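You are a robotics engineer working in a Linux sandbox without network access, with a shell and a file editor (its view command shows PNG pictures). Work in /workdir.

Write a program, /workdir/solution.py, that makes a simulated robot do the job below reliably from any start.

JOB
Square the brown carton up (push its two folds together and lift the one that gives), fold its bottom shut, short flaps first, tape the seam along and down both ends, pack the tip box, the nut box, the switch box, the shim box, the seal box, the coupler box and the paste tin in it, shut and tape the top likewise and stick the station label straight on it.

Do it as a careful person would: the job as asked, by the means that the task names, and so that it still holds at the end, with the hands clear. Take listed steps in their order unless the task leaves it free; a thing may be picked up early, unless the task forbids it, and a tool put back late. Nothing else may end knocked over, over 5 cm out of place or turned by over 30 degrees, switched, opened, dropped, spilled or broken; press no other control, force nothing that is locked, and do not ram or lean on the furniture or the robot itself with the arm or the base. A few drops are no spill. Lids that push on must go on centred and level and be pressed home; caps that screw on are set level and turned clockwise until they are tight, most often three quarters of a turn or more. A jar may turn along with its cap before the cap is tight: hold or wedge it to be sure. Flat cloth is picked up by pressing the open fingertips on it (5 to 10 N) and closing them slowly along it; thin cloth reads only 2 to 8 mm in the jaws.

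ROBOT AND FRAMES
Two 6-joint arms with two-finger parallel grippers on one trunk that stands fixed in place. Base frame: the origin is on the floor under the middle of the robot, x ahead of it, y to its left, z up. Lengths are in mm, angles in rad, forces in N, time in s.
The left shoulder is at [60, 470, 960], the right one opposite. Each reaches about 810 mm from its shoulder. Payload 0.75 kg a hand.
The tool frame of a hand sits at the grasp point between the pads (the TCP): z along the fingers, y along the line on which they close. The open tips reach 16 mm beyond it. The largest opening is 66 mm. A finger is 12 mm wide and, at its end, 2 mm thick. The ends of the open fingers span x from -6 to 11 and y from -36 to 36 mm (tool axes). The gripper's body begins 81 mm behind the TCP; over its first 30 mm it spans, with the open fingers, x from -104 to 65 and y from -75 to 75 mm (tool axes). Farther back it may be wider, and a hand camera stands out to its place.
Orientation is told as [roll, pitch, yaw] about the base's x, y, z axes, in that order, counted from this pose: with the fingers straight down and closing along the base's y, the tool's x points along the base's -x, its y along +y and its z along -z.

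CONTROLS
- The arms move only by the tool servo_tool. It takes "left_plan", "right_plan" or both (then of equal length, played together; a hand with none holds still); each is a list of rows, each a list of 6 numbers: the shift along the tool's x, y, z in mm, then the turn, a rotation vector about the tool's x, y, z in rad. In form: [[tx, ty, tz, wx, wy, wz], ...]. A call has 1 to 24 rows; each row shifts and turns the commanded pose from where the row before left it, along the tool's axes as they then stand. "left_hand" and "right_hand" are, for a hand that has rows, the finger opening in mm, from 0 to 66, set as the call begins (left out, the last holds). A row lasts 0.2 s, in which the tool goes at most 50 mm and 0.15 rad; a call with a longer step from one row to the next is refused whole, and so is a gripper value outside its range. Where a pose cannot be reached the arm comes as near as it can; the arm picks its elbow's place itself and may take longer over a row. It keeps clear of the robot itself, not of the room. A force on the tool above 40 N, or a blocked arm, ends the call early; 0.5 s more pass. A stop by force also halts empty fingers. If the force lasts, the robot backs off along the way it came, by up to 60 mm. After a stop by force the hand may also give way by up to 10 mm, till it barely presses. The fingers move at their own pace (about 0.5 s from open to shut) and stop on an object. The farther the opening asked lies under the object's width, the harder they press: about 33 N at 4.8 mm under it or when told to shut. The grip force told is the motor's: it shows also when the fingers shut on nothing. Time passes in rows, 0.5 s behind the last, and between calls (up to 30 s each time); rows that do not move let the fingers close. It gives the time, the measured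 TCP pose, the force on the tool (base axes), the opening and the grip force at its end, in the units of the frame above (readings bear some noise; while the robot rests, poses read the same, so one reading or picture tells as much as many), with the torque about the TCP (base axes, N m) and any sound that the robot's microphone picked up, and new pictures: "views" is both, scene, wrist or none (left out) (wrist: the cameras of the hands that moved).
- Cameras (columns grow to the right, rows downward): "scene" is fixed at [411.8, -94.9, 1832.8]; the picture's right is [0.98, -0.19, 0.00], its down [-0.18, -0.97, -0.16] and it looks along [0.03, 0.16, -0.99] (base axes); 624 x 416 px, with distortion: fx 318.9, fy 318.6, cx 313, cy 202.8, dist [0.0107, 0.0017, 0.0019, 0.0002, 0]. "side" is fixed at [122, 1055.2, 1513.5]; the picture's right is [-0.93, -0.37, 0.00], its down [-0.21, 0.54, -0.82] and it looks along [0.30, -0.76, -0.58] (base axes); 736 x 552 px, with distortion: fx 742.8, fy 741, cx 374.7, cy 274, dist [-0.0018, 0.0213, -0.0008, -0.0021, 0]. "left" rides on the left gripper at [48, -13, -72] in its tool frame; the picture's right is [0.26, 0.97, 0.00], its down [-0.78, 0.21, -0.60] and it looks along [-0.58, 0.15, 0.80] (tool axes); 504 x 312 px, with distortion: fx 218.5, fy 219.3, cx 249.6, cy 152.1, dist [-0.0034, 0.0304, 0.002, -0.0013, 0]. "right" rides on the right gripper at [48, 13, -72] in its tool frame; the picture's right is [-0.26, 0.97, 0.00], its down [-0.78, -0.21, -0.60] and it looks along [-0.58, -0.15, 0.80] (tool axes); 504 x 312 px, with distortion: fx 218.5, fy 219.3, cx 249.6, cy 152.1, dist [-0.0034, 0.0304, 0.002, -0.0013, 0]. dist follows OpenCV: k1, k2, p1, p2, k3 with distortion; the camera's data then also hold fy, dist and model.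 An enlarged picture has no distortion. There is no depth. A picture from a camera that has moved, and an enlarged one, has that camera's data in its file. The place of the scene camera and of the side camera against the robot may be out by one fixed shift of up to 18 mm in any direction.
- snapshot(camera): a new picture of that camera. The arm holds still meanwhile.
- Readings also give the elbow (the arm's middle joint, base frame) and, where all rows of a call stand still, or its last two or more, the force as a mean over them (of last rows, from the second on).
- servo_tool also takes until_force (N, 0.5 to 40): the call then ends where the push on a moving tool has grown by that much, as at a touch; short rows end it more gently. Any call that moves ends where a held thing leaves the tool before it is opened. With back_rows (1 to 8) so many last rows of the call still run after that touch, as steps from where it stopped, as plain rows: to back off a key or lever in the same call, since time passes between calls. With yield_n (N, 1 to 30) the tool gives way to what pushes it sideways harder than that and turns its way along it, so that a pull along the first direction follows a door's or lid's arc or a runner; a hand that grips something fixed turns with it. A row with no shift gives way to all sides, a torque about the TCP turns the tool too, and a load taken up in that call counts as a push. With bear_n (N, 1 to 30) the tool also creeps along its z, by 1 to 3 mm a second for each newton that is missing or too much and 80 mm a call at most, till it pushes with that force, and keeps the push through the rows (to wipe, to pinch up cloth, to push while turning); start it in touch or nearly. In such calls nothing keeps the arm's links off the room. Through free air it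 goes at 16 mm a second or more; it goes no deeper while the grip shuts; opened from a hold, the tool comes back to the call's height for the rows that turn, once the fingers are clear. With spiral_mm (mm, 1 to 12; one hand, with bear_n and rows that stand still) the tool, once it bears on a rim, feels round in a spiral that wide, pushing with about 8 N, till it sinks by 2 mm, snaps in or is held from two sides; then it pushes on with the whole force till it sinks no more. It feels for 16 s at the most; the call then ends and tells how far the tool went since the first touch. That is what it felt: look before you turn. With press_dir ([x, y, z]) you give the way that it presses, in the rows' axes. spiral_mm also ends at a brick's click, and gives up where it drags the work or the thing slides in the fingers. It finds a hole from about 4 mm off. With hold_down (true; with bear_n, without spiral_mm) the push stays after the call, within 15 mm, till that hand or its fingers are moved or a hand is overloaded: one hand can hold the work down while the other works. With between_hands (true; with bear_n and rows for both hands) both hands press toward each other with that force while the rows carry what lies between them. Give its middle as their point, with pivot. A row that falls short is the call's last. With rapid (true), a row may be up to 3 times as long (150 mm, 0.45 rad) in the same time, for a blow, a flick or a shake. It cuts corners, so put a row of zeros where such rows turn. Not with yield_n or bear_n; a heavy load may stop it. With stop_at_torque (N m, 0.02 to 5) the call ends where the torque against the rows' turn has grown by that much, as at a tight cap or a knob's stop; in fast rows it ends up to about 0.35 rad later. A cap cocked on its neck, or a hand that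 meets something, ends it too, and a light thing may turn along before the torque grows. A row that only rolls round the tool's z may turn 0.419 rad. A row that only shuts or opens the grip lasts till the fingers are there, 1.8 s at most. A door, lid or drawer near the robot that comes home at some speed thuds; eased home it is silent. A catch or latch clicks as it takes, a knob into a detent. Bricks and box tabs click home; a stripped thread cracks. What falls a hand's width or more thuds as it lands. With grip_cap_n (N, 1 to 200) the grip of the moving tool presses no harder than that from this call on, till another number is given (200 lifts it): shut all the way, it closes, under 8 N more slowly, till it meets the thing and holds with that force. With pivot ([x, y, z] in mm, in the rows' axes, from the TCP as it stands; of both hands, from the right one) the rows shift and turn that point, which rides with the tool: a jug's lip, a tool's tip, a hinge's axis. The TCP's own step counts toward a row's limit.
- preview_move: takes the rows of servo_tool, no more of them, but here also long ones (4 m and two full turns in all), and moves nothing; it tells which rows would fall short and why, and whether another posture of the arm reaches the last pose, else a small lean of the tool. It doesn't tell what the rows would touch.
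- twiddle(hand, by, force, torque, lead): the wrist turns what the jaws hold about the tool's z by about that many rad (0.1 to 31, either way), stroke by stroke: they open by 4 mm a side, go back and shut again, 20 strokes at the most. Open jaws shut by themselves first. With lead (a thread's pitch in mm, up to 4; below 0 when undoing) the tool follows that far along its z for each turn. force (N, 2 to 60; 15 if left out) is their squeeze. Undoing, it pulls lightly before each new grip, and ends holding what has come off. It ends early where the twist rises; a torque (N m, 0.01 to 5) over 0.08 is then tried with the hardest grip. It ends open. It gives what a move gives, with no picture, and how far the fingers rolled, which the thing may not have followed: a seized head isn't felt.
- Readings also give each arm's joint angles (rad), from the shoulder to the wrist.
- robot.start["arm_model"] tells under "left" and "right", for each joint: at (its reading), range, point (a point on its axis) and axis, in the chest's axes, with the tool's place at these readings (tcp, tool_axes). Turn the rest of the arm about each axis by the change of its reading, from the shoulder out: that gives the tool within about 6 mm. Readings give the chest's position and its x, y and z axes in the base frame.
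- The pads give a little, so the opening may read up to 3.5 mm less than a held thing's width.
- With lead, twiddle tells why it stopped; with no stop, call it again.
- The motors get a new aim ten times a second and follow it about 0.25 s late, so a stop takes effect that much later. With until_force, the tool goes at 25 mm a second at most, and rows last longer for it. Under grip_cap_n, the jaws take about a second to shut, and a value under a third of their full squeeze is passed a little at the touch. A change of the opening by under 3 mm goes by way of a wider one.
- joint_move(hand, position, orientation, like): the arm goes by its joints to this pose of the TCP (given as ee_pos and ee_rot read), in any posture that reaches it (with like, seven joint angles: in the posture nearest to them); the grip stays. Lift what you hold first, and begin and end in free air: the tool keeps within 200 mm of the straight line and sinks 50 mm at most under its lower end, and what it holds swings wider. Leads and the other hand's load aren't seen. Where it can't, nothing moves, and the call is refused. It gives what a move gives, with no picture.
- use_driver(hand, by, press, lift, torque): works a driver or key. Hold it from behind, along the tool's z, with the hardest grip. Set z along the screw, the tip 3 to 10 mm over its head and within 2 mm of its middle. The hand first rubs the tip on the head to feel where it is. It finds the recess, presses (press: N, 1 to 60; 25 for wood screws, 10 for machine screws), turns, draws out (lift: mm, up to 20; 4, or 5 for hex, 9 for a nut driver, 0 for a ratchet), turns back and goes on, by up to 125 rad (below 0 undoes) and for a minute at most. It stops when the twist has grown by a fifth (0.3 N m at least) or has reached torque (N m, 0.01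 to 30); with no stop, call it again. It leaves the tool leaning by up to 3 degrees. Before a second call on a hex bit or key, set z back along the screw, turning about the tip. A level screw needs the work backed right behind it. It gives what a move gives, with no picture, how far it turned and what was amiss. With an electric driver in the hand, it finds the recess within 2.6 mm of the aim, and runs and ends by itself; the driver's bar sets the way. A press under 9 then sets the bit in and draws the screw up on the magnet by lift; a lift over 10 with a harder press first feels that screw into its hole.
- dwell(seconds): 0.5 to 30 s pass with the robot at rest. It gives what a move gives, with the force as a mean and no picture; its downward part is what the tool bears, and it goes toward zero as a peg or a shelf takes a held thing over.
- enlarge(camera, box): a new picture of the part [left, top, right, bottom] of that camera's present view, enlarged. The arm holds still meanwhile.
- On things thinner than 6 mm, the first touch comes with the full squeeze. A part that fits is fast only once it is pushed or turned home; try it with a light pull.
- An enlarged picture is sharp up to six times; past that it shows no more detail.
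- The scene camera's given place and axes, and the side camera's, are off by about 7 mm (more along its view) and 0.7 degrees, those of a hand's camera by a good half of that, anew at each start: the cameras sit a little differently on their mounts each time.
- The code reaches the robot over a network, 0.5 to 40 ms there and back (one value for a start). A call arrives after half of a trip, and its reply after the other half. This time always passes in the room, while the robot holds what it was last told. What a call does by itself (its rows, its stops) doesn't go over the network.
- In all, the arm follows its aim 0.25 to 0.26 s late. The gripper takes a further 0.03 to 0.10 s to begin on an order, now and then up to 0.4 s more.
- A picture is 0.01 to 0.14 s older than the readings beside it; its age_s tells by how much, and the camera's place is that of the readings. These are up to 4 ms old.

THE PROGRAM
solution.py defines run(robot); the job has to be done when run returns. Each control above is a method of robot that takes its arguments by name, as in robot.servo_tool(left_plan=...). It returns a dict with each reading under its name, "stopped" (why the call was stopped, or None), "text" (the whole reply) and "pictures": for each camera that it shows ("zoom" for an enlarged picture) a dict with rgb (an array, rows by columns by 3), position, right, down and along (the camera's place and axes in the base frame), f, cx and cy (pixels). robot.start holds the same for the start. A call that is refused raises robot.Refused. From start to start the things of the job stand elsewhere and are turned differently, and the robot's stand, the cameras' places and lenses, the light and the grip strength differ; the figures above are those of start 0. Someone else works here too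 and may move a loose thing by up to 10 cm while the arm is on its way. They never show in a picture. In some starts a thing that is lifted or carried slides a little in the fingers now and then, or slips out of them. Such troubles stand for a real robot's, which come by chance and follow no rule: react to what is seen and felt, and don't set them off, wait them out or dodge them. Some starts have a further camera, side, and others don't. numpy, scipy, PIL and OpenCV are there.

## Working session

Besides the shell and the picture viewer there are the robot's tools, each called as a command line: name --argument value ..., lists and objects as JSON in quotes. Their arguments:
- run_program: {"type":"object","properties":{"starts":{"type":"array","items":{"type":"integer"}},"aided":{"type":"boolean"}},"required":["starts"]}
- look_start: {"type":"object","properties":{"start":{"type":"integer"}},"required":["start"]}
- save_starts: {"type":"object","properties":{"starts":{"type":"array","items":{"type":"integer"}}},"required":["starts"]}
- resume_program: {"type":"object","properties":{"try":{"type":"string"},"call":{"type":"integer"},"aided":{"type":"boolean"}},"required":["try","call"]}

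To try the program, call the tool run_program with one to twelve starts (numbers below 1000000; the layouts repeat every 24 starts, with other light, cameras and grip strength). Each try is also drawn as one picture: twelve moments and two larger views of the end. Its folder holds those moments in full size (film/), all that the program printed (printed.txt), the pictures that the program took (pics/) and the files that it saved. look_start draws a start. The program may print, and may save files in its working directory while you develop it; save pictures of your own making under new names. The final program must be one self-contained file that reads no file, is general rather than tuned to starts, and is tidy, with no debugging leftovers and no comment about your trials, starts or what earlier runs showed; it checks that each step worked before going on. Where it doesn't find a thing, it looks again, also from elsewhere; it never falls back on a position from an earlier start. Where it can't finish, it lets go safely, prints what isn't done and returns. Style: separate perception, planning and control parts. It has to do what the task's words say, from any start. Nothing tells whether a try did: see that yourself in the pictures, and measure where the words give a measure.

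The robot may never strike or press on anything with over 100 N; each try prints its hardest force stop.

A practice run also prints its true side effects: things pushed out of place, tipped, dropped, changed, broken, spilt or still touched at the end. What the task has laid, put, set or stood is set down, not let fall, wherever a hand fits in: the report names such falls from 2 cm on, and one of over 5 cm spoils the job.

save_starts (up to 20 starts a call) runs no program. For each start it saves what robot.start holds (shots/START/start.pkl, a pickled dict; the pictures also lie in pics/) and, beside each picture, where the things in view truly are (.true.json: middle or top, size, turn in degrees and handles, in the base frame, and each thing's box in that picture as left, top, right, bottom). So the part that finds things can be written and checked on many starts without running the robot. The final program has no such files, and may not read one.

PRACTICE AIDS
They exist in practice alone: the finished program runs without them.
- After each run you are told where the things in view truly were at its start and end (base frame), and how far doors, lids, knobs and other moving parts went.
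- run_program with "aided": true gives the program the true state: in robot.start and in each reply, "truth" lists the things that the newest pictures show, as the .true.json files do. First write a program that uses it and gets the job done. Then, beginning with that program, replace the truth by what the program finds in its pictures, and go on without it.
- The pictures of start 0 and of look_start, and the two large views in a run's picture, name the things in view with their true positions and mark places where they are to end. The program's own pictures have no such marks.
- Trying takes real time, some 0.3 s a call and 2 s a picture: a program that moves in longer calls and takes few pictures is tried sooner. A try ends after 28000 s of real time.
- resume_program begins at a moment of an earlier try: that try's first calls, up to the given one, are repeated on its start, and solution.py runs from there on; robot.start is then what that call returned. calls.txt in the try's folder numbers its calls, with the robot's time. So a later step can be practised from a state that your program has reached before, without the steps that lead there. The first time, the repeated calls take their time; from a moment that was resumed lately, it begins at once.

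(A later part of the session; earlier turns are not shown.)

```bash
cd /workdir && cat src/geo.py src/ctl.py src/things.py
```

```text
"""Erects a flat carton, tapes its bottom, packs it, tapes its top and labels it.

Parts, in this order: geometry, control, models, perception, planning, the job's steps.
Lengths are in mm and angles in degrees, except joint angles (rad).
A pose is a pair (place, axes) in the base frame.
"""
import copy
import functools
import itertools
from collections import namedtuple

import cv2
import numpy as np
from scipy.ndimage import map_coordinates
from scipy.spatial.distance import cdist
from scipy.spatial.transform import Rotation

# ---------------------------------------------------------------------------
# Geometry
# ---------------------------------------------------------------------------

EX, EY, EZ = np.eye(3)
HANDS = ('left', 'right')
TOOL_DOWN = np.diag([-1.0, 1.0, -1.0])
TIP = 16.0
TABLE = 740.0


def vec(*values):
    return np.array(values, float)


def unit(v):
    return np.asarray(v, float) / np.linalg.norm(v, axis=-1, keepdims=True)


def sind(angle):
    return np.sin(np.radians(angle))


def cosd(angle):
    return np.cos(np.radians(angle))


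def heading(angle):
    return vec(cosd(angle), sind(angle), 0)


def azimuth(v):
    return float(np.degrees(np.arctan2(v[1], v[0])))


def wrap(angle, period=360.0):
    return (angle + period / 2) % period - period / 2


def rot_exp(w):
    return cv2.Rodrigues(np.array(w, float))[0]


def rot_log(axes):
    return Rotation.from_matrix(axes).as_rotvec()


def turn(axis, angle):
    return rot_exp(unit(axis) * np.radians(angle))


def aim(toward, down, roll=0.0):
    """Tool axes with the fingers pointing to an azimuth and so far below level; roll 0 has the jaws level."""
    return turn(EZ, toward) @ turn(EY, 90 + down) @ turn(EZ, roll)


def tip_at(place, axes, point=(0, 0, TIP)):
    """The tool pose that has the given point of the hand at that place."""
    return np.asarray(place, float) - axes @ np.asarray(point, float), axes


def shifted(pose, by):
    return pose[0] + np.asarray(by, float), pose[1]


def compose(a, b):
    return a[0] + a[1] @ b[0], a[1] @ b[1]


def inverse(pose):
    return -pose[1].T @ pose[0], pose[1].T


def blend(a, b, share):
    return a[0] + (b[0] - a[0]) * share, a[1] @ rot_exp(rot_log(a[1].T @ b[1]) * share)


def gap(a, b):
    """Distance (mm) and turn (rad) between two poses."""
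    return np.linalg.norm(b[0] - a[0]), np.arccos(np.clip((np.trace(a[1].T @ b[1]) - 1) / 2, -1, 1))


# ---------------------------------------------------------------------------
# Control
# ---------------------------------------------------------------------------

class Failed(Exception):
    """A step cannot be done, or its check says that it did not work."""


class Arm:
    """One arm: its kinematics, its measured errors and the state of its command."""

    UPPER, FORE, HAND, BEND = 305.94, 300.0, 199.7, 0.1974
    LOW = vec(-3.054, -1.815, 0.55, -3.054, -1.832, -3.054)
    HIGH = vec(3.054, 1.221, 3.106, 3.054, 2.199, 3.054)
    SOFTNESS = vec(0.8, 0.155, 0.15, 0.5, 0.5, 0.5)     # degrees for each N m

    def __init__(self, name):
        self.name = name
        self.sign = 1.0 if name == 'right' else -1.0
        self.shoulder = vec(60, -470 * self.sign, 960)
        self.zero = np.zeros(6)     # true joint angles minus their readings
        self.base = np.zeros(3)     # true place of the shoulder minus its given one
        self.load = 0.0             # kg in the hand
        self.cargo = np.zeros((0, 4))   # spheres round what it holds, in the tool's frame
        self.push = np.zeros(3)     # the force that the hand is to exert
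        self.contact = EZ * TIP     # and where, in the tool's axes
        self.joints = self.goal = self.command = self.reading = None
        self.lead = np.zeros(6)     # how far the command runs ahead of the goal
        self.opening = self.asked = self.force = None

    def read(self, reply):
        name = self.name
        self.joints = np.delete(np.array(reply[name + '_joint angles'], float), 2)
        self.reading = (vec(*reply[name + '_ee_pos']),
                        Rotation.from_euler('xyz', reply[name + '_ee_rot']).as_matrix() @ TOOL_DOWN)
        self.opening = reply[name + '_grip_width']
        self.force = vec(*reply[name + '_wrist_force'])

    def commanded(self, pose):
        """Takes note that the robot has set its command to this pose by itself."""
        self.command, self.goal, self.lead, self.push = pose, self.joints, np.zeros(6), np.zeros(3)

    def chain(self, q):
        """Elbow, wrist, TCP, tool axes and the joints' axes for the given angles."""
        waist = rot_exp(EZ * self.sign * q[0])
        elbow = self.shoulder + waist @ vec(np.sin(q[1] + self.BEND), 0, np.cos(q[1] + self.BEND)) * self.UPPER
        fore = waist @ rot_exp(EY * (q[1] + q[2])) @ rot_exp(EZ * self.sign * q[3])
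        wrist = elbow + fore[:, 2] * self.FORE
        axes = fore @ rot_exp(EY * q[4]) @ rot_exp(EZ * self.sign * q[5])
        hinges = np.array([EZ * self.sign, waist[:, 1], waist[:, 1], fore[:, 2] * self.sign, fore[:, 1],
                           axes[:, 2] * self.sign])
        return elbow, wrist, wrist + axes[:, 2] * self.HAND, axes, hinges

    def pose_at(self, joints):
        """Where the tool truly is at these readings."""
        place, axes = self.chain(joints + self.zero)[2:4]
        return place + self.base, axes

    @property
    def pose(self):
        return self.pose_at(self.joints)

    @property
    def target(self):
        return self.pose_at(self.goal)

    @property
    def tip(self):
        place, axes = self.pose
        return place + axes[:, 2] * TIP

    @property
    def give(self):
        """How far the point of contact is held off its target."""
        pose, target = self.pose, self.target
        return pose[0] - target[0] + (pose[1] - target[1]) @ self.contact

    def take(self, mass=0.0, spheres=np.zeros((0, 4)), grip=tip_at(np.zeros(3), np.eye(3))):
        """Takes note of what the hand holds, with the tool's pose in that thing's frame; by default of nothing."""
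        self.load, (self.contact, axes) = mass, inverse(grip)
        self.cargo = np.column_stack([self.contact + spheres[:, :3] @ axes.T, spheres[:, 3]])

    def postures(self, pose):
        """The joint readings, for both ways of the wrist, that bring the tool truly to this pose."""
        reach = pose[0] - self.base - pose[1][:, 2] * self.HAND - self.shoulder
        cosine = (reach @ reach - self.UPPER ** 2 - self.FORE ** 2) / (2 * self.UPPER * self.FORE)
        if abs(cosine) > 1:
            return []
        waist, bend = np.arctan2(reach[1], reach[0]), np.arccos(cosine)
        lean = (np.arctan2(np.hypot(reach[0], reach[1]), reach[2])
                - np.arctan2(self.FORE * np.sin(bend), self.UPPER + self.FORE * cosine))
        m = (rot_exp(EZ * waist) @ rot_exp(EY * (lean + bend))).T @ pose[1]
        pitch, s = np.arccos(np.clip(m[2, 2], -1, 1)), self.sign
        return [vec(s * waist, lean - self.BEND, bend + self.BEND, s * np.arctan2(k * m[1, 2], k * m[0, 2]),
                    k * pitch, s * np.arctan2(k * m[2, 1], -k * m[2, 0])) - self.zero for k in (1, -1)]

    def nearest(self, pose, joints):
        options = [joints + wrap(q - joints, 2 * np.pi) for q in self.postures(pose)]
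        return min(options, key=lambda q: np.abs(q - joints).sum(), default=None)

    def slack(self, joints):
        """The least room (rad) that the joints have to their limits."""
        return min((joints - self.LOW).min(), (self.HIGH - joints).min())

    def trace(self, joints, poses, step=25.0):
        """The joints along straight lines through the poses, or None where the arm cannot follow."""
        track, here = [joints], self.pose_at(joints)
        for pose in poses:
            distance, angle = gap(here, pose)
            count = int(max(distance, angle * 200) / step) + 1
            for i in range(1, count + 1):
                joints = self.nearest(blend(here, pose, i / count), joints)
                if joints is None or self.slack(joints) < 0.02:
                    return None
                track.append(joints)
            here = pose
        return np.array(track)

    def lead_range(self, joints):
        """The lead that carries each joint backward and forward against its friction and its sag."""
        elbow, wrist, place, axes, hinges = self.chain(joints)
        masses = ((0.8, (self.shoulder + elbow) / 2, 1), (0.75, (elbow + wrist) / 2, 2),
                  (0.8, wrist + axes @ vec(-15, 0, 70), 5), (self.load, place + axes[:, 2] * 40, 5))
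        pivots = np.array([self.shoulder, self.shoulder, elbow, wrist, wrist, wrist])
        torques = [np.cross(centre - pivots, hinges)[:, 2] * mass * 0.00981 * (np.arange(6) <= last)
                   for mass, centre, last in masses]
        torque = sum(torques) - (np.cross(place + axes @ self.contact - pivots, self.push) * hinges).sum(1) / 1000
        sag = torque * self.SOFTNESS
        friction = 0.15 + np.abs(torque) * vec(0, 0.095, 0.09, 0, 0, 0)
        return np.radians(-sag - friction), np.radians(-sag + friction)

    def row_to(self, pose):
        """The servo row that takes the tool on to this pose."""
        joints = self.nearest(pose, self.goal)
        if joints is None:
            raise Failed(f'the {self.name} hand cannot reach {pose[0].round()}')
        self.lead = np.clip(self.lead + 15 * (joints - self.goal), *self.lead_range(joints))
        self.goal = joints
        before, self.command = self.command, self.chain(joints + self.lead)[2:4]
        distance, angle = gap(before, self.command)
        self.command = blend(before, self.command, 1 / max(1, distance / 49.5, angle / 0.148))
        shift, axes = compose(inverse(before), self.command)
        return [float(v) for v in (*shift, *rot_log(axes))]


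class Rig:
    """Both arms: smooth moves along true poses, with the joints' friction made up for."""

    def __init__(self, robot):
        self.robot = robot
        self.arms = {name: Arm(name) for name in HANDS}
        self.left, self.right = self.arms.values()
        self.heard = ''
        self.note(robot.start)
        for arm in self.arms.values():
            arm.commanded(arm.reading)

    def note(self, reply):
        for arm in self.arms.values():
            arm.read(reply)
        self.heard += str(reply.get('heard') or '')
        return reply

    def check(self, reply):
        """Raises Failed where a move ended early; the robot then holds the arms where they are."""
        if reply['stopped'] or 'out of reach' in reply['text']:
            for arm in self.arms.values():
                arm.commanded(arm.reading)
            raise Failed(f"a move ended early ({reply['stopped'] or 'out of reach'})")

    def swing(self, arm, joints, halvings=2):
        """Takes an arm by its joints to the given readings. Tells whether the robot found a way there."""
        pose = arm.chain(joints)[2:4]
        angles = Rotation.from_matrix(pose[1] @ TOOL_DOWN).as_euler('xyz')
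        try:
            reply = self.robot.joint_move(hand=arm.name, position=pose[0].tolist(), orientation=angles.tolist(),
                                          like=np.insert(joints, 2, 0).tolist())
        except self.robot.Refused:
            halves = (arm.joints + joints) / 2, joints
            return halvings > 0 and all(self.swing(arm, half, halvings - 1) for half in halves)
        self.note(reply)
        arm.commanded(pose)
        self.check(reply)
        return True

    def move(self, left=None, right=None, speed=170.0, wait=0, push=None, **options):
        """Moves the hands together through a pose or a list of poses each.

        push names the force that a hand is to exert from the end of the first leg on.
        """
        paths = {arm: [arm.target] + (poses if isinstance(poses, list) else [poses])
                 for arm, poses in ((self.left, left), (self.right, right)) if poses is not None}
        legs = np.max([[max(d, a * 280, 1e-3) for d, a in map(gap, path, path[1:])] for path in paths.values()], 0)
        forces = {arm: (arm.push, np.asarray((push or {}).get(arm.name, arm.push), float)) for arm in paths}
        legs[0] = max(legs[0], *(2 * np.linalg.norm(new - old) for old, new in forces.values()))
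        marks = np.interp(self.pace(legs.sum(), speed * 0.2), np.cumsum([0, *legs]), np.arange(len(legs) + 1))
        marks = np.append(marks, [len(legs)] * wait)
        for part in np.array_split(marks, -(-len(marks) // 24)):
            plans = {arm.name + '_plan': [] for arm in paths}
            for mark, (arm, path) in itertools.product(part, paths.items()):
                leg, (old, new) = min(int(mark), len(legs) - 1), forces[arm]
                arm.push = old + (new - old) * min(mark, 1)
                plans[arm.name + '_plan'].append(arm.row_to(blend(path[leg], path[leg + 1], mark - leg)))
            self.check(self.note(self.robot.servo_tool(**plans, **options)))

    @staticmethod
    def pace(length, step):
        """Distances along a way, one for each row, that start and end gently."""
        for count in itertools.count(1):
            index = np.arange(count)
            steps = np.minimum(step, np.minimum(8.0 * 2.0 ** np.minimum(index, 4), 2.5 ** np.minimum(count - index, 5)))
            if steps.sum() >= length:
                return np.cumsum(steps) * length / steps.sum()

    def go(self, arm, poses, opening=None, push=None, **options):
        if push is not None:
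            options['push'] = {arm.name: push}
        if opening is not None:
            options[arm.name + '_hand'] = arm.asked = float(opening)
        self.move(**{arm.name: poses}, **options)

    def bear(self, arm, newtons):
        """Presses a hand down until it reads that force."""
        for _ in range(4):
            if arm.force[2] < newtons - 2:
                self.go(arm, shifted(arm.target, -EZ), push=arm.push - EZ * min(newtons - arm.force[2], 14), wait=2)

    def pause(self, seconds):
        self.note(self.robot.dwell(seconds=seconds))

    def grip(self, arm, opening, **options):
        self.go(arm, arm.target, opening, wait=2, **options)


# ---------------------------------------------------------------------------
# Models of the things and of the arms
# ---------------------------------------------------------------------------

FAR, HEAD, NEAR, TAIL = range(4)    # the carton's walls; the head is the end on the robot's left

# Points on a thing's edges: the part that each lies on, its place in that part's frame,
# the direction in which the colour ends there (base frame), and that colour's name.
Marks = namedtuple('Marks', 'parts points normals colour')


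class Blocks:
    """A set of oriented boxes, each given as (centre, axes, half sizes)."""

    def __init__(self, blocks):
        self.centres, self.axes, self.halves = (np.array(part, float) for part in zip(*blocks))

    def local(self, points):
        return (points - self.centres[:, None]) @ self.axes

    def world(self, parts, points):
        return self.centres[parts] + np.einsum('nij,nj->ni', self.axes[parts], points)

    def distance(self, points):
        over = np.abs(self.local(points)) - self.halves[:, None]
        return (np.linalg.norm(np.maximum(over, 0), axis=2) + np.minimum(over.max(2), 0)).min(0)

    def entry(self, eye, points):
        """Where each ray first meets a box, counted from the eye (0) to its point (1)."""
        start = self.local(eye[None])
        way = self.local(points) - start + 1e-9
        sides = (-self.halves[:, None] - start) / way, (self.halves[:, None] - start) / way
        near, far = np.minimum(*sides).max(2), np.maximum(*sides).min(2)
        return np.where((near < far) & (far > 0), near, np.inf).min(0)

    def outline(self, eye, colour, spacing=9.0):
        """The edges at which the boxes stand out against what lies behind them."""
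        rows = [(part, along, *np.insert(np.delete(half, along) * signs, along, s))
                for part, half in enumerate(self.halves) for along in range(3)
                for signs in itertools.product((-1, 1), repeat=2)
                for s in np.arange(5 - half[along], half[along] - 3, spacing)]
        parts, along = np.array(rows)[:, :2].astype(int).T
        points = np.array(rows)[:, 2:]
        places = self.world(parts, points)
        normals = unit(np.cross(places - eye, self.axes[parts, :, along]))
        ahead, behind = (np.isfinite(self.entry(eye, places + normals * side)) for side in (0.2, -0.2))
        normals[ahead] *= -1
        keep = ahead != behind
        keep[keep] = np.isinf(self.entry(eye, places[keep] + normals[keep] * 4))
        return Marks(parts[keep], points[keep], normals[keep], colour)


def rectangle(half_x, half_y, z, count=7, extent=0.8):
    """Points round a level rectangle and their outward directions."""
    rows = [(vec(*(side * (half_x, half_y) + side[::-1] * (half_x, half_y) * s), z), vec(*side, 0))
            for side in (vec(1, 0), vec(0, 1), vec(-1, 0), vec(0, -1)) for s in np.linspace(-extent, extent, count)]
    return tuple(map(np.array, zip(*rows)))


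def circle(centre, radius, count=24):
    normals = np.array([heading(a) for a in np.arange(count) * 360 / count])
    return centre + normals * radius, normals


class Thing:
    """Something on the table. Its state starts with x, y and yaw; its first block carries its marks."""

    height = 0.0
    VIEW, GRID = 200, 3     # the radius of a picture of it, and the grid on which it is sought
    YAWS = np.arange(-45, 46, 3)

    def __init__(self, name, x, y, yaw=0.0):
        self.name, self.state = name, vec(x, y, yaw)

    @property
    def pose(self):
        return vec(*self.state[:2], TABLE + self.height), turn(EZ, self.state[2])

    @property
    def middle(self):
        return np.mean([block[0] for block in self.blocks()], 0)

    def shape(self):
        raise NotImplementedError

    def blocks(self, pose=None):
        place, axes = pose or self.pose
        return [(place + axes @ centre, axes @ frame, half) for centre, frame, half in self.shape()]

    def moved(self, x, y, yaw):
        """A copy at another place."""
        other = copy.deepcopy(self)
        other.state[:3] = x, y, yaw
        return other

    def mark(self, points, normals, colour):
        """Marks from points and directions in the thing's own frame."""
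        centre, frame, _ = self.shape()[0]
        return Marks(np.zeros(len(points), int), (points - centre) @ frame, normals @ self.pose[1].T, colour)


class Good(Thing):
    """A box with a white label on its top, or the round tin."""

    VIEW, GRID, YAWS = 160, 2, np.arange(-90, 90, 7.5)
    LID = 8.0

    def __init__(self, name, size, colour):
        super().__init__(name, 470, 340)
        self.size, self.colour, self.height = vec(*size), colour, size[2] / 2
        self.round = size[0] == size[1]

    def shape(self):
        return [(np.zeros(3), np.eye(3), self.size / 2)]

    def marks(self, eye):
        x, y, z = self.size / 2
        if self.round:
            points, normals = circle(EZ * z, x)
            points[normals @ self.pose[1].T @ (eye - self.pose[0]) > 0, 2] -= self.LID
            return [self.mark(points, normals, 'dark')]
        if self.colour == 'white':
            return [self.mark(*rectangle(x, y, z), 'white')]
        points, normals = rectangle(0.9 * x, 0.76 * y, z)
        return [self.mark(points, -normals, self.colour)]


GOODS = (('tip box', (62, 42, 32), 'orange'), ('nut box', (62, 45, 36), 'blue'),
         ('switch box', (75, 36, 28), 'yellow'), ('shim box', (60, 45, 22), 'green'),
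         ('coupler box', (70, 40, 30), 'red'), ('seal box', (55, 45, 30), 'white'),
         ('paste tin', (52, 52, 34), 'dark'))


class Gun(Thing):
    """The tape gun. Its frame sits in the roller: x toward the nose, z along the roller."""

    height = 29.0
    VIEW, GRID = 250, 4
    MASS, ROLLER, ROLL = 0.5, 12.0, vec(-106, 61, 0)
    HOLD = (-178, 34.5, -3, 38, 0)      # the fingertips' place on it, the hand's pitch and its yaw

    def __init__(self):
        super().__init__('tape gun', 620, -340)
        self.hold, self.arm = vec(*self.HOLD), None

    @property
    def grip(self):
        return tip_at(self.hold[:3], aim(self.hold[4], self.hold[3], 180))

    @property
    def home(self):
        return super().pose

    @property
    def pose(self):
        return compose(self.arm.pose, inverse(self.grip)) if self.arm else self.home

    def shape(self):
        return [(vec(-234, 34.5, 0), np.eye(3), vec(62, 11, 14)), (vec(-30, 12, 0), turn(EZ, -20), vec(44, 14, 26)),
                *((self.ROLL, turn(EZ, angle), vec(51, 21, 26)) for angle in (0, 45, 90, 135))]

    def spheres(self):
        return np.array([(0, 0, -14, 14), (0, 0, 14, 14), (-35, 22, 0, 27), (-285, 34.5, 0, 16),
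                         *((*centre, 30) for centre in circle(self.ROLL, 28, 6)[0])])

    def marks(self, eye):
        place, axes = self.pose
        handle = Blocks(self.blocks()[:1]).outline(eye, 'red', 6)
        hub = self.mark(*circle(self.ROLL + EZ * 26, 37.5), 'red')
        return [handle, hub] if unit(eye - place) @ axes[:, 2] > 0.3 else [handle]


class Label(Thing):
    """The station label with its feeder. Its x runs from the free end toward the feeder."""

    height = 75.0
    HALF = vec(57, 38, 0.5)

    def __init__(self):
        super().__init__('station label', 480, -450)

    def shape(self):
        return [(np.zeros(3), np.eye(3), self.HALF), (vec(26, 0, -38), np.eye(3), vec(59, 45, 37))]

    def marks(self, eye):
        return [self.mark(*rectangle(*self.HALF[:2], 0, 10), 'white')]


class Board(Thing):
    """The board with the instructions, by the middle of its foot."""

    VIEW, GRID = 330, 4

    def __init__(self):
        super().__init__('board', 750, 30)

    def shape(self):
        lean = turn(EY, 20)
        return [(lean @ vec(20, 0, 150), lean, vec(20, 215, 160))]

    def marks(self, eye):
        foot = np.outer(np.linspace(-200, 200, 24), EY)
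        sides = [(vec(0.36 * z, 210 * side, z), EY * side) for side in (-1, 1) for z in range(5, 45, 8)]
        return [self.mark(foot, np.tile(-EX, (24, 1)), 'pale'), self.mark(*map(np.array, zip(*sides)), 'pale')]


class Carton(Thing):
    """The carton. Its frame sits in its middle: x along the long walls, z along the tube.

    Its state is x, y, yaw, the angle between its walls, its roll about x, how far it
    stands off the table, and how far the four upper flaps are folded in.
    """

    VIEW, GRID = 270, 5
    LENGTH, WIDTH, THICK, FLAP = 240.0, 170.0, 3.5, 86.0
    HINGE = (50.5, 47.0, 50.5, 47.0)
    END, TOP = LENGTH / 2 + THICK, HINGE[FAR] + THICK / 2
    SKEW, ROLL, LIFT, FLAPS = 3, 4, 5, slice(6, 10)

    def __init__(self):
        super().__init__('carton', 420, 20, 90)
        self.state = np.append(self.state, [2, 90, 0, 0, 0, 0, 0])
        self.lower = np.zeros(4)

    @property
    def flaps(self):
        return self.state[self.FLAPS]

    @property
    def pose(self):
        axes = turn(EZ, self.state[2]) @ turn(EX, self.state[self.ROLL])
        return vec(*self.state[:2], self.rest_height(axes) + self.state[self.LIFT]), axes

    def rest_height(self, axes):
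        """The height of its middle when it rests on the table with these axes."""
        return TABLE + max(np.abs(axes[2] @ frame) @ half - axes[2] @ centre for centre, frame, half in self.shape())

    def wall(self, side):
        """A wall's middle and axes (along it, outward, along the tube) in the carton's frame."""
        across = heading(180 - self.state[self.SKEW])
        middle, along = ((-across * self.WIDTH / 2, -EX), (EX * self.LENGTH / 2, -across),
                         (across * self.WIDTH / 2, EX), (-EX * self.LENGTH / 2, across))[side]
        axes = np.array([[along[0], -along[1], 0], [along[1], along[0], 0], [0, 0, 1]])
        return middle + axes[:, 1] * self.THICK / 2, axes

    def hinge(self, side, angle, end=1):
        """The middle of a flap's hinge and the flap's axes (along the hinge, outward, toward its free edge)."""
        middle, axes = self.wall(side)
        c, s = cosd(angle), sind(angle)
        return middle + EZ * end * self.HINGE[side], axes @ np.array([[end, 0, 0], [0, c, -s], [0, end * s, end * c]])

    def shape(self):
        blocks = []
        for side in range(4):
            half = (self.LENGTH, self.WIDTH)[side % 2] / 2
            blocks.append((*self.wall(side), vec(half + 0.8, self.THICK / 2, self.HINGE[side])))
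            for end, angle in ((1, self.flaps[side]), (-1, self.lower[side])):
                place, axes = self.hinge(side, angle, end)
                blocks.append((place + axes[:, 2] * self.FLAP / 2, axes, vec(half - 3, self.THICK / 2, self.FLAP / 2)))
        return blocks

    def marks(self, eye):
        return [Blocks(self.blocks()).outline(eye, 'brown')]

    def flap(self, side, angle=None):
        """The frame of an upper flap in the base frame."""
        return compose(self.pose, self.hinge(side, self.flaps[side] if angle is None else angle))

    def folded(self, *flaps):
        """A copy with the upper flaps at these angles."""
        other = copy.deepcopy(self)
        other.flaps[:] = flaps
        return other

    def rest_at(self, x, y, yaw, roll):
        """Takes note of a new pose; once it is upside down, its ends change names."""
        self.state[[0, 1, 2, self.ROLL, self.LIFT]] = x, y, yaw, roll % 180, 0
        if abs(roll) == 180:
            mirror = [NEAR, HEAD, FAR, TAIL]
            self.state[self.SKEW] = 180 - self.state[self.SKEW]
            self.flaps[:], self.lower = self.lower[mirror], self.flaps[mirror]


@functools.cache
def hand_spheres(sign, opening):
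    """Spheres that cover a hand: rows of x, y, z in the tool's frame and the radius, the fingertips first."""
    rows = []
    for depth in (2, 11, 22, 35, 50, 67, 85):
        radius = min(1.0 + 0.18 * depth, 10.5)
        rows += [(x, side * (opening / 2 + 0.085 * depth + radius), TIP - depth, radius)
                 for side in (-1, 1) for x in (radius - 5.5 - 0.34 * depth, 5.5 + 0.22 * depth - radius)]
    rows += [(x, y, -91, 12) for x in (-29, 14) for y in np.linspace(-65, 65, 7)]
    rows += [(x, y, z, 17) for x, z in ((-77, -120), (-99, -109), (-95, -124)) for y in (-12, 12)]
    rows += [(51, 13 * sign, -82, 15), (-10, 0, -118, 31), (-45, 0, -130, 22), (0, 0, -160, 34), (0, 0, -200, 38)]
    return np.array(rows)


FINGERTIPS = 12     # so many of a hand's spheres may touch what it works on


def arm_spheres(arm, joints, opening=None):
    """Centres and radii of the spheres that cover an arm, its hand and what it holds."""
    elbow, wrist, place, axes = arm.chain(joints + arm.zero)[:4]
    hand = np.insert(hand_spheres(arm.sign, round(arm.opening if opening is None else opening)), -2, arm.cargo, 0)
    links = np.vstack([np.linspace(wrist, elbow, 8)[1:], np.linspace(elbow, arm.shoulder, 6)[1:-1]])
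    return np.vstack([place + hand[:, :3] @ axes.T, links]) + arm.base, np.append(hand[:, 3], [36] * 6 + [48] * 5)
```

```bash
cd /workdir && cat src/see.py
```

```text
# ---------------------------------------------------------------------------
# Perception
# ---------------------------------------------------------------------------

# Hues against the table's grey: red minus blue, and green minus the mean of both, over their sum.
HUES = {'brown': (0.18, 0.0), 'orange': (0.33, -0.04), 'yellow': (0.3, 0.08), 'red': (0.33, -0.15),
        'blue': (-0.25, -0.04), 'green': (-0.01, 0.16), 'pale': (0.045, 0.0)}


class Camera:
    """A camera's place on its mount, and what is measured of its errors."""

    def __init__(self, name, data, arm=None):
        self.name, self.arm, self.data = name, arm, data
        axes = Rotation.from_matrix(np.column_stack([data['right'], data['down'], data['along']])).as_matrix()
        self.mount = vec(*data['position']), axes
        if arm:
            self.mount = compose(inverse(arm.pose), self.mount)
        self.error = np.zeros(6)    # shift (mm) and turn (rad) in its own axes
        self.grey = None            # how it sees the table

    def pose(self, joints=None):
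        pose = compose(self.mount, (self.error[:3], rot_exp(self.error[3:])))
        return compose(self.arm.pose_at(self.arm.joints if joints is None else joints), pose) if self.arm else pose


class Picture:
    """A picture, with where it was taken from and where the arms were."""

    def __init__(self, camera, data, arms=()):
        self.camera, self.rgb = camera, np.asarray(data['rgb'], np.float32)
        self.joints = camera.arm and camera.arm.joints
        self.focal, self.centre = vec(data['f'], data.get('fy', data['f'])), vec(data['cx'], data['cy'])
        self.distortion = data.get('dist', np.zeros(5))
        self.spheres = [arm_spheres(arm, arm.joints) for arm in arms]
        self.layers = {}

    @property
    def eye(self):
        return self.camera.pose(self.joints)[0]

    def project(self, points):
        place, axes = self.camera.pose(self.joints)
        local = (points - place) @ axes
        x, y = np.moveaxis(local[..., :2] / np.maximum(local[..., 2:], 1), -1, 0).clip(-2, 2)
        k1, k2, p1, p2, _ = self.distortion
        r2 = x * x + y * y
        gain = 1 + k1 * r2 + k2 * r2 * r2 + 2 * p1 * y + 2 * p2 * x
        return np.stack([x * gain + p2 * r2, y * gain + p1 * r2], -1) * self.focal + self.centre

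    def hidden(self, points, margin=4.0):
        """Which of the points an arm hides."""
        eye = self.eye
        rays, result = points - eye, np.zeros(len(points), bool)
        for centres, radii in self.spheres:
            depth = unit(rays) @ (centres - eye).T
            off = ((centres - eye) ** 2).sum(1) - depth ** 2
            result |= ((off < (radii + margin) ** 2) & (depth > 25 + radii)
                       & (depth < np.linalg.norm(rays, axis=1)[:, None] + radii)).any(1)
        return result

    def layer(self, colour):
        """How much of that colour each pixel has; it drops by about 1 across a clear edge."""
        if colour not in self.layers:
            red, green, blue = np.moveaxis(cv2.GaussianBlur(self.rgb, (0, 0), 0.7) / self.camera.grey, -1, 0)
            if colour == 'white':
                layer = np.log(np.minimum(np.minimum(red, green), blue) + 0.1) / 0.35
            elif colour == 'dark':
                layer = -np.log(np.maximum(np.maximum(red, green), blue) + 0.1) / 0.35
            else:
                hue = (red - blue + 1j * (green - (red + blue) / 2)) / (red + green + blue + 0.15)
                hue /= complex(*HUES[colour])
                layer = (np.minimum(hue.real, 2.3 - hue.real).clip(0, 1)
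                         - 2.5 * np.maximum(np.abs(hue.imag) - 0.015 / np.hypot(*HUES[colour]), 0)).clip(0, 1)
            self.layers[colour] = layer.astype(np.float32)
        return self.layers[colour]

    def sample(self, image, pixels):
        return map_coordinates(image, [pixels[..., 1], pixels[..., 0]], order=1, cval=np.nan)

    def colours(self, points):
        """The colours at those of the points that are in sight."""
        pixels = self.project(points[~self.hidden(points)])
        colours = np.stack([self.sample(self.rgb[..., k], pixels) for k in range(3)], -1)
        return colours[~np.isnan(colours[:, 0])]


def level_grid(centre, half_x, half_y, step):
    x, y = np.meshgrid(*(np.arange(-half, half + step / 2, step) for half in (half_x, half_y)), indexing='ij')
    return centre + np.stack([x, y, 0 * x], -1)


def table_grey(pictures):
    """The colour of the table in these pictures."""
    colours = np.vstack([picture.colours(level_grid(vec(500, 0, TABLE), 170, 540, 15).reshape(-1, 3))
                         for picture in pictures])
    return np.median(colours[(np.ptp(colours, axis=1) < 0.25 * colours.mean(1)) & (colours.mean(1) > 60)], axis=0)


Edges = namedtuple('Edges', 'parts points pixels across tried')


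def find_edges(picture, blocks, marks, reach):
    """Looks across each mark, so many pixels to both sides, for the place where its colour ends."""
    places = blocks.world(marks.parts, marks.points)
    pixels = picture.project(places)
    along = picture.project(places + np.cross(unit(places - picture.eye), marks.normals)) - pixels
    across = unit(along[:, ::-1] * (1, -1) + 1e-9)
    width = int(2 * max(2.5, reach / 4))
    offsets = np.arange(-2 * reach - width, 2 * reach + width + 1) / 2
    profile = picture.sample(picture.layer(marks.colour), pixels[:, None] + across[:, None] * offsets[:, None])
    kernel = np.sign(np.arange(width, -width - 1, -1)) / width
    drops = np.nan_to_num(np.lib.stride_tricks.sliding_window_view(profile, len(kernel), axis=1) @ kernel, nan=-1)
    offsets = offsets[width:-width]
    best = (drops - 0.15 * np.abs(offsets) / reach).argmax(1)
    peak = drops[np.arange(len(best)), best]
    weights = np.maximum(drops - 0.7 * peak[:, None], 0) * (np.abs(offsets - offsets[best, None]) <= width / 3)
    shift = (weights * offsets).sum(1) / (weights.sum(1) + 1e-9) - 0.25
    tried = ~picture.hidden(places) & (drops[:, len(offsets) // 2] != -1)
    found = tried & (peak > 0.3)
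    return Edges(marks.parts[found], marks.points[found], (pixels + across * shift[:, None])[found], across[found],
                 tried.sum())


def adjust(thing, pictures, unknowns, reaches):
    """Fits the unknowns, pairs of an array and its spreads, so that the thing's marks meet the pictures' edges.

    Gives the share of the marks in sight that then lie on an edge, and their number.
    """
    starts = [values.copy() for values, _ in unknowns]
    free = [np.flatnonzero(spreads) for _, spreads in unknowns]

    def misses(steps):
        for (values, spreads), start, index, part in zip(unknowns, starts, free,
                                                         np.split(steps, np.cumsum([len(i) for i in free]))):
            values[index] = start[index] + part * np.asarray(spreads)[index]
        blocks = Blocks(thing.blocks())
        return np.concatenate([((picture.project(blocks.world(e.parts, e.points)) - e.pixels) * e.across).sum(1)
                               for picture, e in edges])

    steps = np.zeros(sum(map(len, free)))
    for reach in reaches:
        edges = [(picture, find_edges(picture, Blocks(thing.blocks()), marks, reach))
                 for picture in pictures for marks in thing.marks(picture.eye)]
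        miss, scale = misses(steps), max(1.0, reach / 4)
        slopes = np.array([misses(steps + probe) - miss for probe in np.eye(len(steps)) * 0.01]).T / 0.01
        change = np.zeros(len(steps))
        for soft in (3, 2, 1, 1, 1, 1):
            weights = 1 / (scale ** 2 + ((miss + slopes @ change) / soft) ** 2)
            change = -np.linalg.solve(slopes.T * weights @ slopes + np.eye(len(steps)),
                                      slopes.T @ (weights * miss) + steps)
        steps += change
        miss = misses(steps)
    met = (np.abs(miss) < 2).sum()
    return met / max(1, sum(e.tried for _, e in edges)), met


def search(thing, picture, span, taken=()):
    """Moves a thing, by up to span along x and y, and turns it to where its marks fit the picture best."""
    eye, start, yaws, step, layouts = picture.eye, thing.state.copy(), thing.YAWS, thing.GRID, []
    for yaw in yaws:
        thing.state[2] = start[2] + yaw
        blocks = Blocks(thing.blocks())
        layouts.append([(marks.colour, blocks.world(*marks[:2]) + marks.normals * step * vec(-1.2, 1.2)[:, None, None])
                        for marks in thing.marks(eye)])
    centre = vec(*start[:2], layouts[0][0][1][..., 2].mean())
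    layouts = [[(colour, np.rint((eye + (p - eye) * (centre[2] - eye[2]) / (p - eye)[..., 2:] - centre)[..., :2]
                                 / step).astype(int)) for colour, p in layout] for layout in layouts]
    pad, half = max(np.abs(cells).max() for layout in layouts for _, cells in layout), span // step
    pixels = picture.project(level_grid(centre, (half + pad) * step, (half + pad) * step, step))
    views = {colour: picture.sample(picture.layer(colour), pixels) for colour, _ in layouts[0]}
    scores = np.zeros((len(yaws), 2 * half + 1, 2 * half + 1), np.float32)
    for score, layout in zip(scores, layouts):
        pairs = [(colour, pair + pad) for colour, cells in layout for pair in cells.swapaxes(0, 1)]
        pairs = pairs[::len(pairs) // 80 + 1]
        for colour, pair in pairs:
            inner, outer = (views[colour][i:i + score.shape[0], j:j + score.shape[1]] for i, j in pair)
            score += np.nan_to_num(inner - outer).clip(-0.3, 1) / len(pairs)
    places = level_grid(centre, half * step, half * step, step)[..., :2]
    scores -= 0.05 * (np.linalg.norm(places - start[:2], axis=2) / span + np.abs(yaws)[:, None, None] / yaws.max())
    for other in taken:
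        scores[:, np.linalg.norm(places - other.state[:2], axis=2) < 35] = -1
    turned, i, j = np.unravel_index(scores.argmax(), scores.shape)
    thing.state[:3] = *places[i, j], start[2] + yaws[turned]


def table_edge(picture):
    """The x of the table's near edge."""
    grid = level_grid(vec(300, 0, TABLE), 130, 480, 2)[:, ::6]
    light = picture.sample(picture.layer('white'), picture.project(grid)).clip(-1.2, 0)
    return grid[2 + np.nan_to_num(light[4:] - light[:-4]).mean(1).argmax(), 0, 0]


class Eyes:
    """Takes pictures and finds the things in them."""

    def __init__(self, rig):
        self.rig = rig
        self.cameras = {name: Camera(name, rig.robot.start['pictures'][name], rig.arms.get(name))
                        for name in ('scene', *HANDS)}

    def picture(self, name, centre=None, radius=None):
        """A new picture: enlarged round a place, where that is given and in view."""
        camera, robot = self.cameras[name], self.rig.robot
        if centre is not None:
            whole = Picture(camera, camera.data)
            size = whole.focal * radius / max((centre - whole.eye) @ camera.pose()[1][:, 2], 1)
            box = (whole.project(centre) + [-size, size]).clip(0, whole.rgb.shape[1::-1]).astype(int)
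            if np.ptp(box, axis=0).min() > 30:
                data = robot.enlarge(camera=name, box=box.ravel().tolist())['pictures']['zoom']
                return Picture(camera, data, self.rig.arms.values())
        return Picture(camera, robot.snapshot(camera=name)['pictures'][name], self.rig.arms.values())

    def locate(self, thing, cameras=('scene',), span=110, spreads=(), taken=()):
        """Looks for a thing round where it is thought to be, and updates its state if it is seen.

        spreads tells how uncertain its state is beyond x, y and yaw.
        """
        before = thing.state.copy()
        pictures = [self.picture(name, thing.middle, thing.VIEW + span - 110) for name in cameras]
        search(thing, pictures[0], span, taken)
        if np.linalg.norm(thing.state[:2] - before[:2]) > 50:
            pictures[0] = self.picture(cameras[0], thing.middle, thing.VIEW)
        reaches = (20, 12, 6, 4, 3) if isinstance(thing, Carton) else (5, 4, 3)
        share, count = adjust(thing, pictures, [(thing.state, (6, 6, 4, *spreads))], reaches)
        if share > 0.6 and count >= 15:
            return True
        thing.state[:] = before
        return False

    def measure_hold(self, gun):
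        """Measures how the tape gun sits in the hand. Tells whether it was seen there."""
        before = gun.hold.copy()
        pictures = [self.picture(name, gun.blocks()[0][0], 130) for name in ('scene', 'left')] + [self.picture('right')]
        share, count = adjust(gun, pictures, [(gun.hold, (8, 2, 3, 5, 1))], (30, 20, 12, 6, 4, 3))
        if share > 0.35 and count >= 20:
            return True
        gun.hold[:] = before
        return False

    def calibrate(self, carton, pictures):
        """Measures the errors of the arms and the cameras from many pictures of the flat carton."""
        unknowns = [(carton.state, (20, 20, 3)), (self.cameras['scene'].error, (6, 6, 10, 0.01, 0.01, 0.01))]
        for name, arm in self.rig.arms.items():
            camera = self.cameras[name]
            camera.grey = table_grey([picture for picture in pictures if picture.camera is camera])
            unknowns += [(arm.zero, np.radians([1.5, 0.8, 0.8, 3, 1.5, 3])), (arm.base, (3, 3, 3)),
                         (camera.error, (3, 3, 7, 0.007, 0.007, 0.007))]
        return adjust(carton, pictures, unknowns, (40, 30, 20, 12, 6, 3, 3))[0] > 0.7
```

```bash
cd /workdir && cat src/plan.py
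```

```text
# ---------------------------------------------------------------------------
# Planning
# ---------------------------------------------------------------------------

# The table top, the robot's platform and the feet of its arms.
FURNITURE = [(vec(*centre), np.eye(3), vec(*half)) for centre, half in (
    ((700, 0, TABLE - 100), (480, 900, 100)), ((0, 0, 803), (180, 620, 30)),
    ((60, 470, 900), (70, 70, 90)), ((60, -470, 900), (70, 70, 90)))]

# The stages of taping that ask most of the arm's reach: the roller's place along and above the seam, and the gun's tilt.
TAPING = ((-160, -50, 0), (-130, 17, 10), (135, -5, 46), (150, -55, 44))

Plan = namedtuple('Plan', 'score way track')


class Planner:
    """Chooses ways for the arms that keep them clear of the things, of each other and of their limits."""

    def __init__(self, arms):
        self.arms = list(arms)
        self.things = []
        self.random = np.random.default_rng(0)

    def obstacles(self, without=(), extra=()):
        return Blocks(FURNITURE + [block for thing in self.things if thing not in without for block in thing.blocks()]
                      + list(extra))

    def partner(self, arm):
        """The spheres of the other arm."""
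        other, = (a for a in self.arms if a is not arm)
        return arm_spheres(other, other.joints)

    @staticmethod
    def clearance(arm, joints, blocks, partner=None, opening=None, touching=False):
        """The least distance of an arm from the blocks, the other arm and itself."""
        centres, radii = arm_spheres(arm, joints, opening)
        loose = slice(FINGERTIPS * touching, -4)
        distances = [blocks.distance(centres[loose]) - radii[loose],
                     cdist(centres[:-13], centres[-10:]) - radii[:-13, None] - radii[-10:] + 12]
        if partner is not None:
            distances.append(cdist(centres, partner[0]) - radii[:, None] - partner[1] - 8)
        return min(d.min() for d in distances)

    def rate(self, arm, joints, poses, scenes, partner=None, opening=None):
        """How good a way is, from 0 (just possible) to 1, and its track of joint angles."""
        track = arm.trace(joints, poses)
        if track is None:
            return -np.inf, None
        margins = [arm.slack(track) / 0.25, (0.62 - np.abs(np.diff(track, axis=0)).max()) / 0.3,
                   np.abs(track[:, 4]).min() / 0.25]
        places = np.array([arm.pose_at(q)[0] for q in track])
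        room = [self.clearance(arm, arm.nearest(pose, track[np.linalg.norm(places - pose[0], axis=1).argmin()]),
                               blocks, partner, opening, touching=True)
                for pose, blocks in zip(poses, scenes if isinstance(scenes, list) else itertools.repeat(scenes))]
        margins = np.minimum([*margins, min(room) / 10], 1)
        return 0.7 * margins.min() + 0.3 * margins.mean() * (margins.min() > 0), track

    def choose(self, arm, grasp, stages, options, scenes, partner=None, opening=None, like=None):
        """The best plan for going through the poses grasp(*stage, **option).

        options lists each parameter's values, the preferred ones first. The arm may
        begin in either posture, unless like gives joint angles to keep near to.
        """
        best = Plan(-np.inf, None, None)
        for ranks in sorted(itertools.product(*(range(len(values)) for values in options.values())), key=sum):
            cost = 0.04 * sum(ranks)
            if best.score > 0.96 - cost:
                break
            way = functools.partial(grasp, **{key: options[key][rank] for key, rank in zip(options, ranks)})
            if any(max(map(arm.slack, arm.postures(way(*stage))), default=-1) < 0.02 for stage in (stages[0], stages[-1])):
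                continue
            poses = [way(*stage) for stage in stages]
            postures = arm.postures(poses[0])
            for joints in postures if like is None else [min(postures, key=lambda q: np.abs(q - like).sum())]:
                score, track = self.rate(arm, joints, poses, scenes, partner, opening)
                score -= cost + 0.004 * np.abs(joints - arm.joints).sum()
                best = max(best, Plan(score, way, track), key=lambda plan: plan.score)
        return best

    def bench(self, carton, gun, arm, edge):
        """The place and yaw to which the carton can slide so that the tape gun has the easiest run along it."""
        def strain(place):
            poses = [roll_gun(carton.moved(*place), gun, *stage) for stage in TAPING]
            reach = max(np.linalg.norm(drawn_back(pose, arm.HAND)[0] - arm.shoulder) for pose in poses)
            return max(reach, 545) + 0.05 * np.linalg.norm((place - carton.state[:3]) * (1, 1, 3))

        hand = compose(gun.pose, (vec(-275, 34.5, 0), np.eye(3))) + (vec(35, 80, 30),)
        others = Blocks([hand] + [block for thing in self.things if thing is not carton for block in thing.blocks()])
        outline = rectangle(Carton.END, Carton.WIDTH / 2 + Carton.THICK, TABLE + 20, 25, 1)[0]
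        places = itertools.product(max(375, edge + 110) + np.arange(0, 61, 15), range(-130, 1, 10), (135, 145, 155))
        for place in sorted(places, key=strain):
            if all(others.distance(pose[0] * (1, 1, 0) + outline @ pose[1].T).min() > 14 * share
                   for pose, share in carriage(carton, *place, 0)[:1:-1]):
                return place
        raise Failed('there is no room for taping')

    def route(self, arm, goal, opening=None):
        """Joint angles by which an arm can swing to the goal through free air, or None."""
        blocks, partner, start = self.obstacles(), self.partner(arm), arm.joints
        ends = [(q, self.clearance(arm, q, blocks, partner, opening)) for q in (start, goal)]

        def free(a, b):
            for joints in np.linspace(a, b, 3 + int(self.sweep(a, b) / 20))[1:]:
                need = min(30, *(room - 3 + 0.15 * self.sweep(q, joints) for q, room in ends))
                if arm.slack(joints) < -0.1 or self.clearance(arm, joints, blocks, partner, opening) < need:
                    return False
            return True

        lifts = sorted(itertools.product((0, 0.15, 0.3, 0.5, 0.8), repeat=2), key=lambda k: sum(k) + np.count_nonzero(k))
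        detours = [[q - vec(0, k, 0, 0, 0, 0) for q, k in zip((start, goal), lift) if k] for lift in lifts]
        noise = self.random.normal(size=(150, 2, 6)) * vec(0.25, 0.3, 0.3, 0.3, 0.4, 0.3)
        detours += [list(np.array([start, goal]) + n - vec(0, 0.4, 0, 0, 0, 0)) for n in noise]
        for detour in detours:
            stops = [start, *detour, goal]
            if all(arm.slack(q) > 0 for q in detour) and all(map(free, stops, stops[1:])):
                return [q for a, b in zip(stops, stops[1:]) for q in self.split(arm, a, b)]
        return None

    @staticmethod
    def sweep(a, b):
        """About how far the hand's parts go between two postures."""
        return np.linalg.norm((b - a) * vec(550, 550, 450, 200, 220, 120))

    def split(self, arm, a, b):
        """Cuts a swing into pieces that keep near enough to a straight line for the robot to take them as they are."""
        first, middle, last = (arm.pose_at(q)[0] for q in (a, (a + b) / 2, b))
        if np.linalg.norm(middle - (first + last) / 2) < 150 and middle[2] > min(first[2], last[2]) - 30:
            return [b]
        return self.split(arm, a, (a + b) / 2) + self.split(arm, (a + b) / 2, b)


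def swept(arm, track, opening=None):
    """The spheres of an arm all along a track."""
    return tuple(map(np.concatenate, zip(*(arm_spheres(arm, joints, opening) for joints in track[::2]))))


def raised(arm, height):
    """The arm's target lifted to that height, and drawn in as far as its reach needs."""
    place, axes = arm.target
    wrist = vec(*place[:2], height) - axes[:, 2] * arm.HAND - arm.shoulder
    share = min(1, np.sqrt(560 ** 2 - wrist[2] ** 2) / np.hypot(*wrist[:2]))
    return vec(*(place[:2] + wrist[:2] * (share - 1)), height), axes


def drawn_back(pose, distance):
    return shifted(pose, -pose[1][:, 2] * distance)


def viewpoints(arm, place):
    """Postures, as unlike as can be, from which an arm's camera sees a place."""
    for toward, down, roll, wrist in ((0, 30, 135, 0), (120, 30, 135, 0), (90, 30, -135, 0), (60, 30, 135, 1),
                                      (90, 30, 90, 1), (60, 50, 0, 1), (120, 30, 135, 1), (0, 50, 0, 1)):
        postures = arm.postures(tip_at(place, aim(toward * arm.sign, down, roll * arm.sign), (-70, -12 * arm.sign, 250)))
        if postures and arm.slack(postures[wrist]) > 0:
            yield postures[wrist]


def carriage(carton, x, y, yaw, roll):
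    """The carton's poses on its way to a new place, each with the share of the way that is done."""
    start, (old_yaw, old_roll), way = carton.pose, carton.state[[2, carton.ROLL]], []
    for share in np.linspace(0, 1, 7):
        axes = turn(EZ, old_yaw + (yaw - old_yaw) * share) @ turn(EX, old_roll + roll * share)
        place = vec(*(start[0][:2] * (1 - share) + vec(x, y) * share), carton.rest_height(axes))
        way.append(((place + EZ * (20 if roll else 3), axes), share))
    return [(start, 0), *way, ((place, axes), 1)]


# The ways in which a hand meets a thing. Each gives a tool pose; the planner chooses the keyword parameters.

def press_flat(carton, up, *, side, lean):
    """Open fingertips on the middle of the flat carton."""
    return tip_at(carton.pose[0] + EZ * (7 + up), aim(carton.state[2] + side, 90 - lean))


def stop_fold(carton, inward, up, lean, *, along):
    """Shut fingers standing on the table at the flat carton's left fold."""
    place, axes = carton.pose
    return tip_at(vec(*place[:2], TABLE + up) + axes @ vec(216 - inward, 0, along), aim(carton.state[2], 90 + lean))


def fork_fold(carton, skew, inward, up=0.0, *, along):
    """Open jaws with the lower tip at the carton's right fold, as that rises to the given angle."""
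    place, axes = carton.pose
    spot = vec(*place[:2], TABLE + carton.THICK) + axes @ vec(inward - 35 - carton.WIDTH * cosd(skew),
                                                             up + carton.WIDTH * sind(skew), along)
    return tip_at(spot, aim(carton.state[2], np.interp(skew, (0, 15, 45, 90), (75, 72, 55, 45)), 90),
                  (0, -31, TIP))


def leaning(spin, to_head, to_near):
    """Tool axes in the carton's frame: spin 0 has the jaws across it; the wrist leans to its head and its near side."""
    return rot_exp(np.radians([-to_near, to_head, 0])) @ turn(EZ, spin) @ TOOL_DOWN


def hold_wall(side, pose, share, off=0.0, up=0.0, *, spin, first, last):
    """Open fingertips, both on a short wall. The hand's slant goes from first to last on the way."""
    out, slant = EX * (2 - side), first + (last - first) * share
    hand = np.column_stack([np.cross(out, EZ), EZ, -out]) @ turn(EZ, spin) @ turn(EY, slant)
    spot = out * (Carton.LENGTH / 2 + Carton.THICK + off + 5.5 * sind(abs(slant)))
    return shifted(compose(pose, tip_at(spot, hand)), EZ * up)


def touch_wall(side, pose, share, off=0.0, up=0.0, *, spin, out, first, last):
    """Shut fingertips on a short wall. The wrist's lean to the near side goes from first to last on the way."""
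    hand = leaning(spin, out * (2 - side), first + (last - first) * share)
    spot = vec((2 - side) * (Carton.LENGTH / 2 + Carton.THICK + 1 + off + 5.5 * abs(hand[0, 0])), 0, 10)
    return shifted(compose(pose, tip_at(spot, hand)), EZ * up)


def on_flap(carton, side, angle, along, reach, off, hand):
    """Shut fingertips on the outside of a flap, so far from its hinge."""
    place, axes = carton.hinge(side, angle)
    along *= np.sign(axes[:2, 0].sum())
    spot = place + axes @ vec(along, 2.5 + 5.5 * abs(hand[:, 0] @ axes[:, 1]) + off, reach)
    return compose(carton.pose, tip_at(spot, hand))


def push_short(carton, side, angle, off=0.0, *, spin, out, near):
    """Fingertips that follow a short flap down, the hand rising upright as they go."""
    out = np.interp(angle, (0, 90, 135), (out + 40, out + 15, out))
    return on_flap(carton, side, angle, 0, 66, off, leaning(spin, out * (2 - side), near))


def pinch_far(carton, angle, back=0.0, *, pitch):
    """Jaws on the head end of the far flap."""
    place, axes = carton.hinge(FAR, angle)
    return compose(carton.pose, tip_at(place + axes @ vec(-92 - back, 0, 60), turn(-EX, angle) @ aim(180, pitch)))


def wedge_shorts(carton, up, *, pitch):
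    """Open fingers in the gap between the short flaps, which their backs hold down."""
    spot = vec(0, -12 + max(0, up - 30) / 2, Carton.HINGE[HEAD] + up)
    return compose(carton.pose, tip_at(spot, aim(-90, pitch)))


def push_near(carton, angle, off=0.0, *, toward):
    """Fingertips that follow the near flap down."""
    return on_flap(carton, NEAR, angle, -10, 66, off, aim(toward, 25 + angle / 6))


def straddle(carton, angle, off=0.0, *, pitch):
    """Open fingertips that bring the far flap down and end on both sides of the seam."""
    return shifted(on_flap(carton, FAR, angle, 65, 60, off, aim(180, pitch)), carton.pose[1][:, 1] * 27)


def hold_far(carton, up, *, toward, pitch):
    """Open fingertips on the shut far flap, clear of the tape's way."""
    return compose(carton.pose, tip_at((10, -62, Carton.TOP + 5.5 * cosd(pitch) + up), aim(toward, pitch)))


def roll_gun(carton, gun, along, up, tilt=0.0):
    """The gun nose down over the seam, its roller so far along it and above it, its handle tilted ahead.

    It is canted a little, so that pressing seats its tail in the palm.
    """
    nose = -vec(sind(tilt), 0, cosd(tilt))
    axes = np.column_stack([nose, np.cross(EY, nose), EY]) @ turn(EY, 1)
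    return compose(compose(carton.pose, (vec(along, 0, Carton.TOP + up), axes)), gun.grip)


def pick_gun(gun, up, *, askew):
    """Jaws on the gun's handle, at its place on the table."""
    spot = gun.hold[:3] + vec(max(0, up - 35) / 2, 0, up)
    return compose(gun.home, tip_at(spot, aim(askew, max(gun.hold[3], gun.HOLD[3]), 180)))


def carry_gun(gun, carton, share, *, height, swerve):
    """The gun between its place and the carton. The jaws stay level, and its weight keeps its tail in the palm."""
    first, last = (drawn_back(pose, Arm.HAND)[0] for pose in (compose(gun.home, gun.grip),
                                                             roll_gun(carton, gun, *TAPING[0])))
    wrist = last + (first + (90, -swerve, 0) - last) * (1 - share ** vec(1, 2, 1))
    wrist[2] = np.interp(share, (0.7, 1), (height, last[2]))
    yaw, pitch = np.interp(share, (0, 0.8), (-20, carton.state[2] - 270)), np.interp(share, (0.6, 1), (55, 90))
    return tip_at(wrist, turn(EZ, yaw) @ turn(EY, pitch) @ gun.grip[1], -EZ * Arm.HAND)
```

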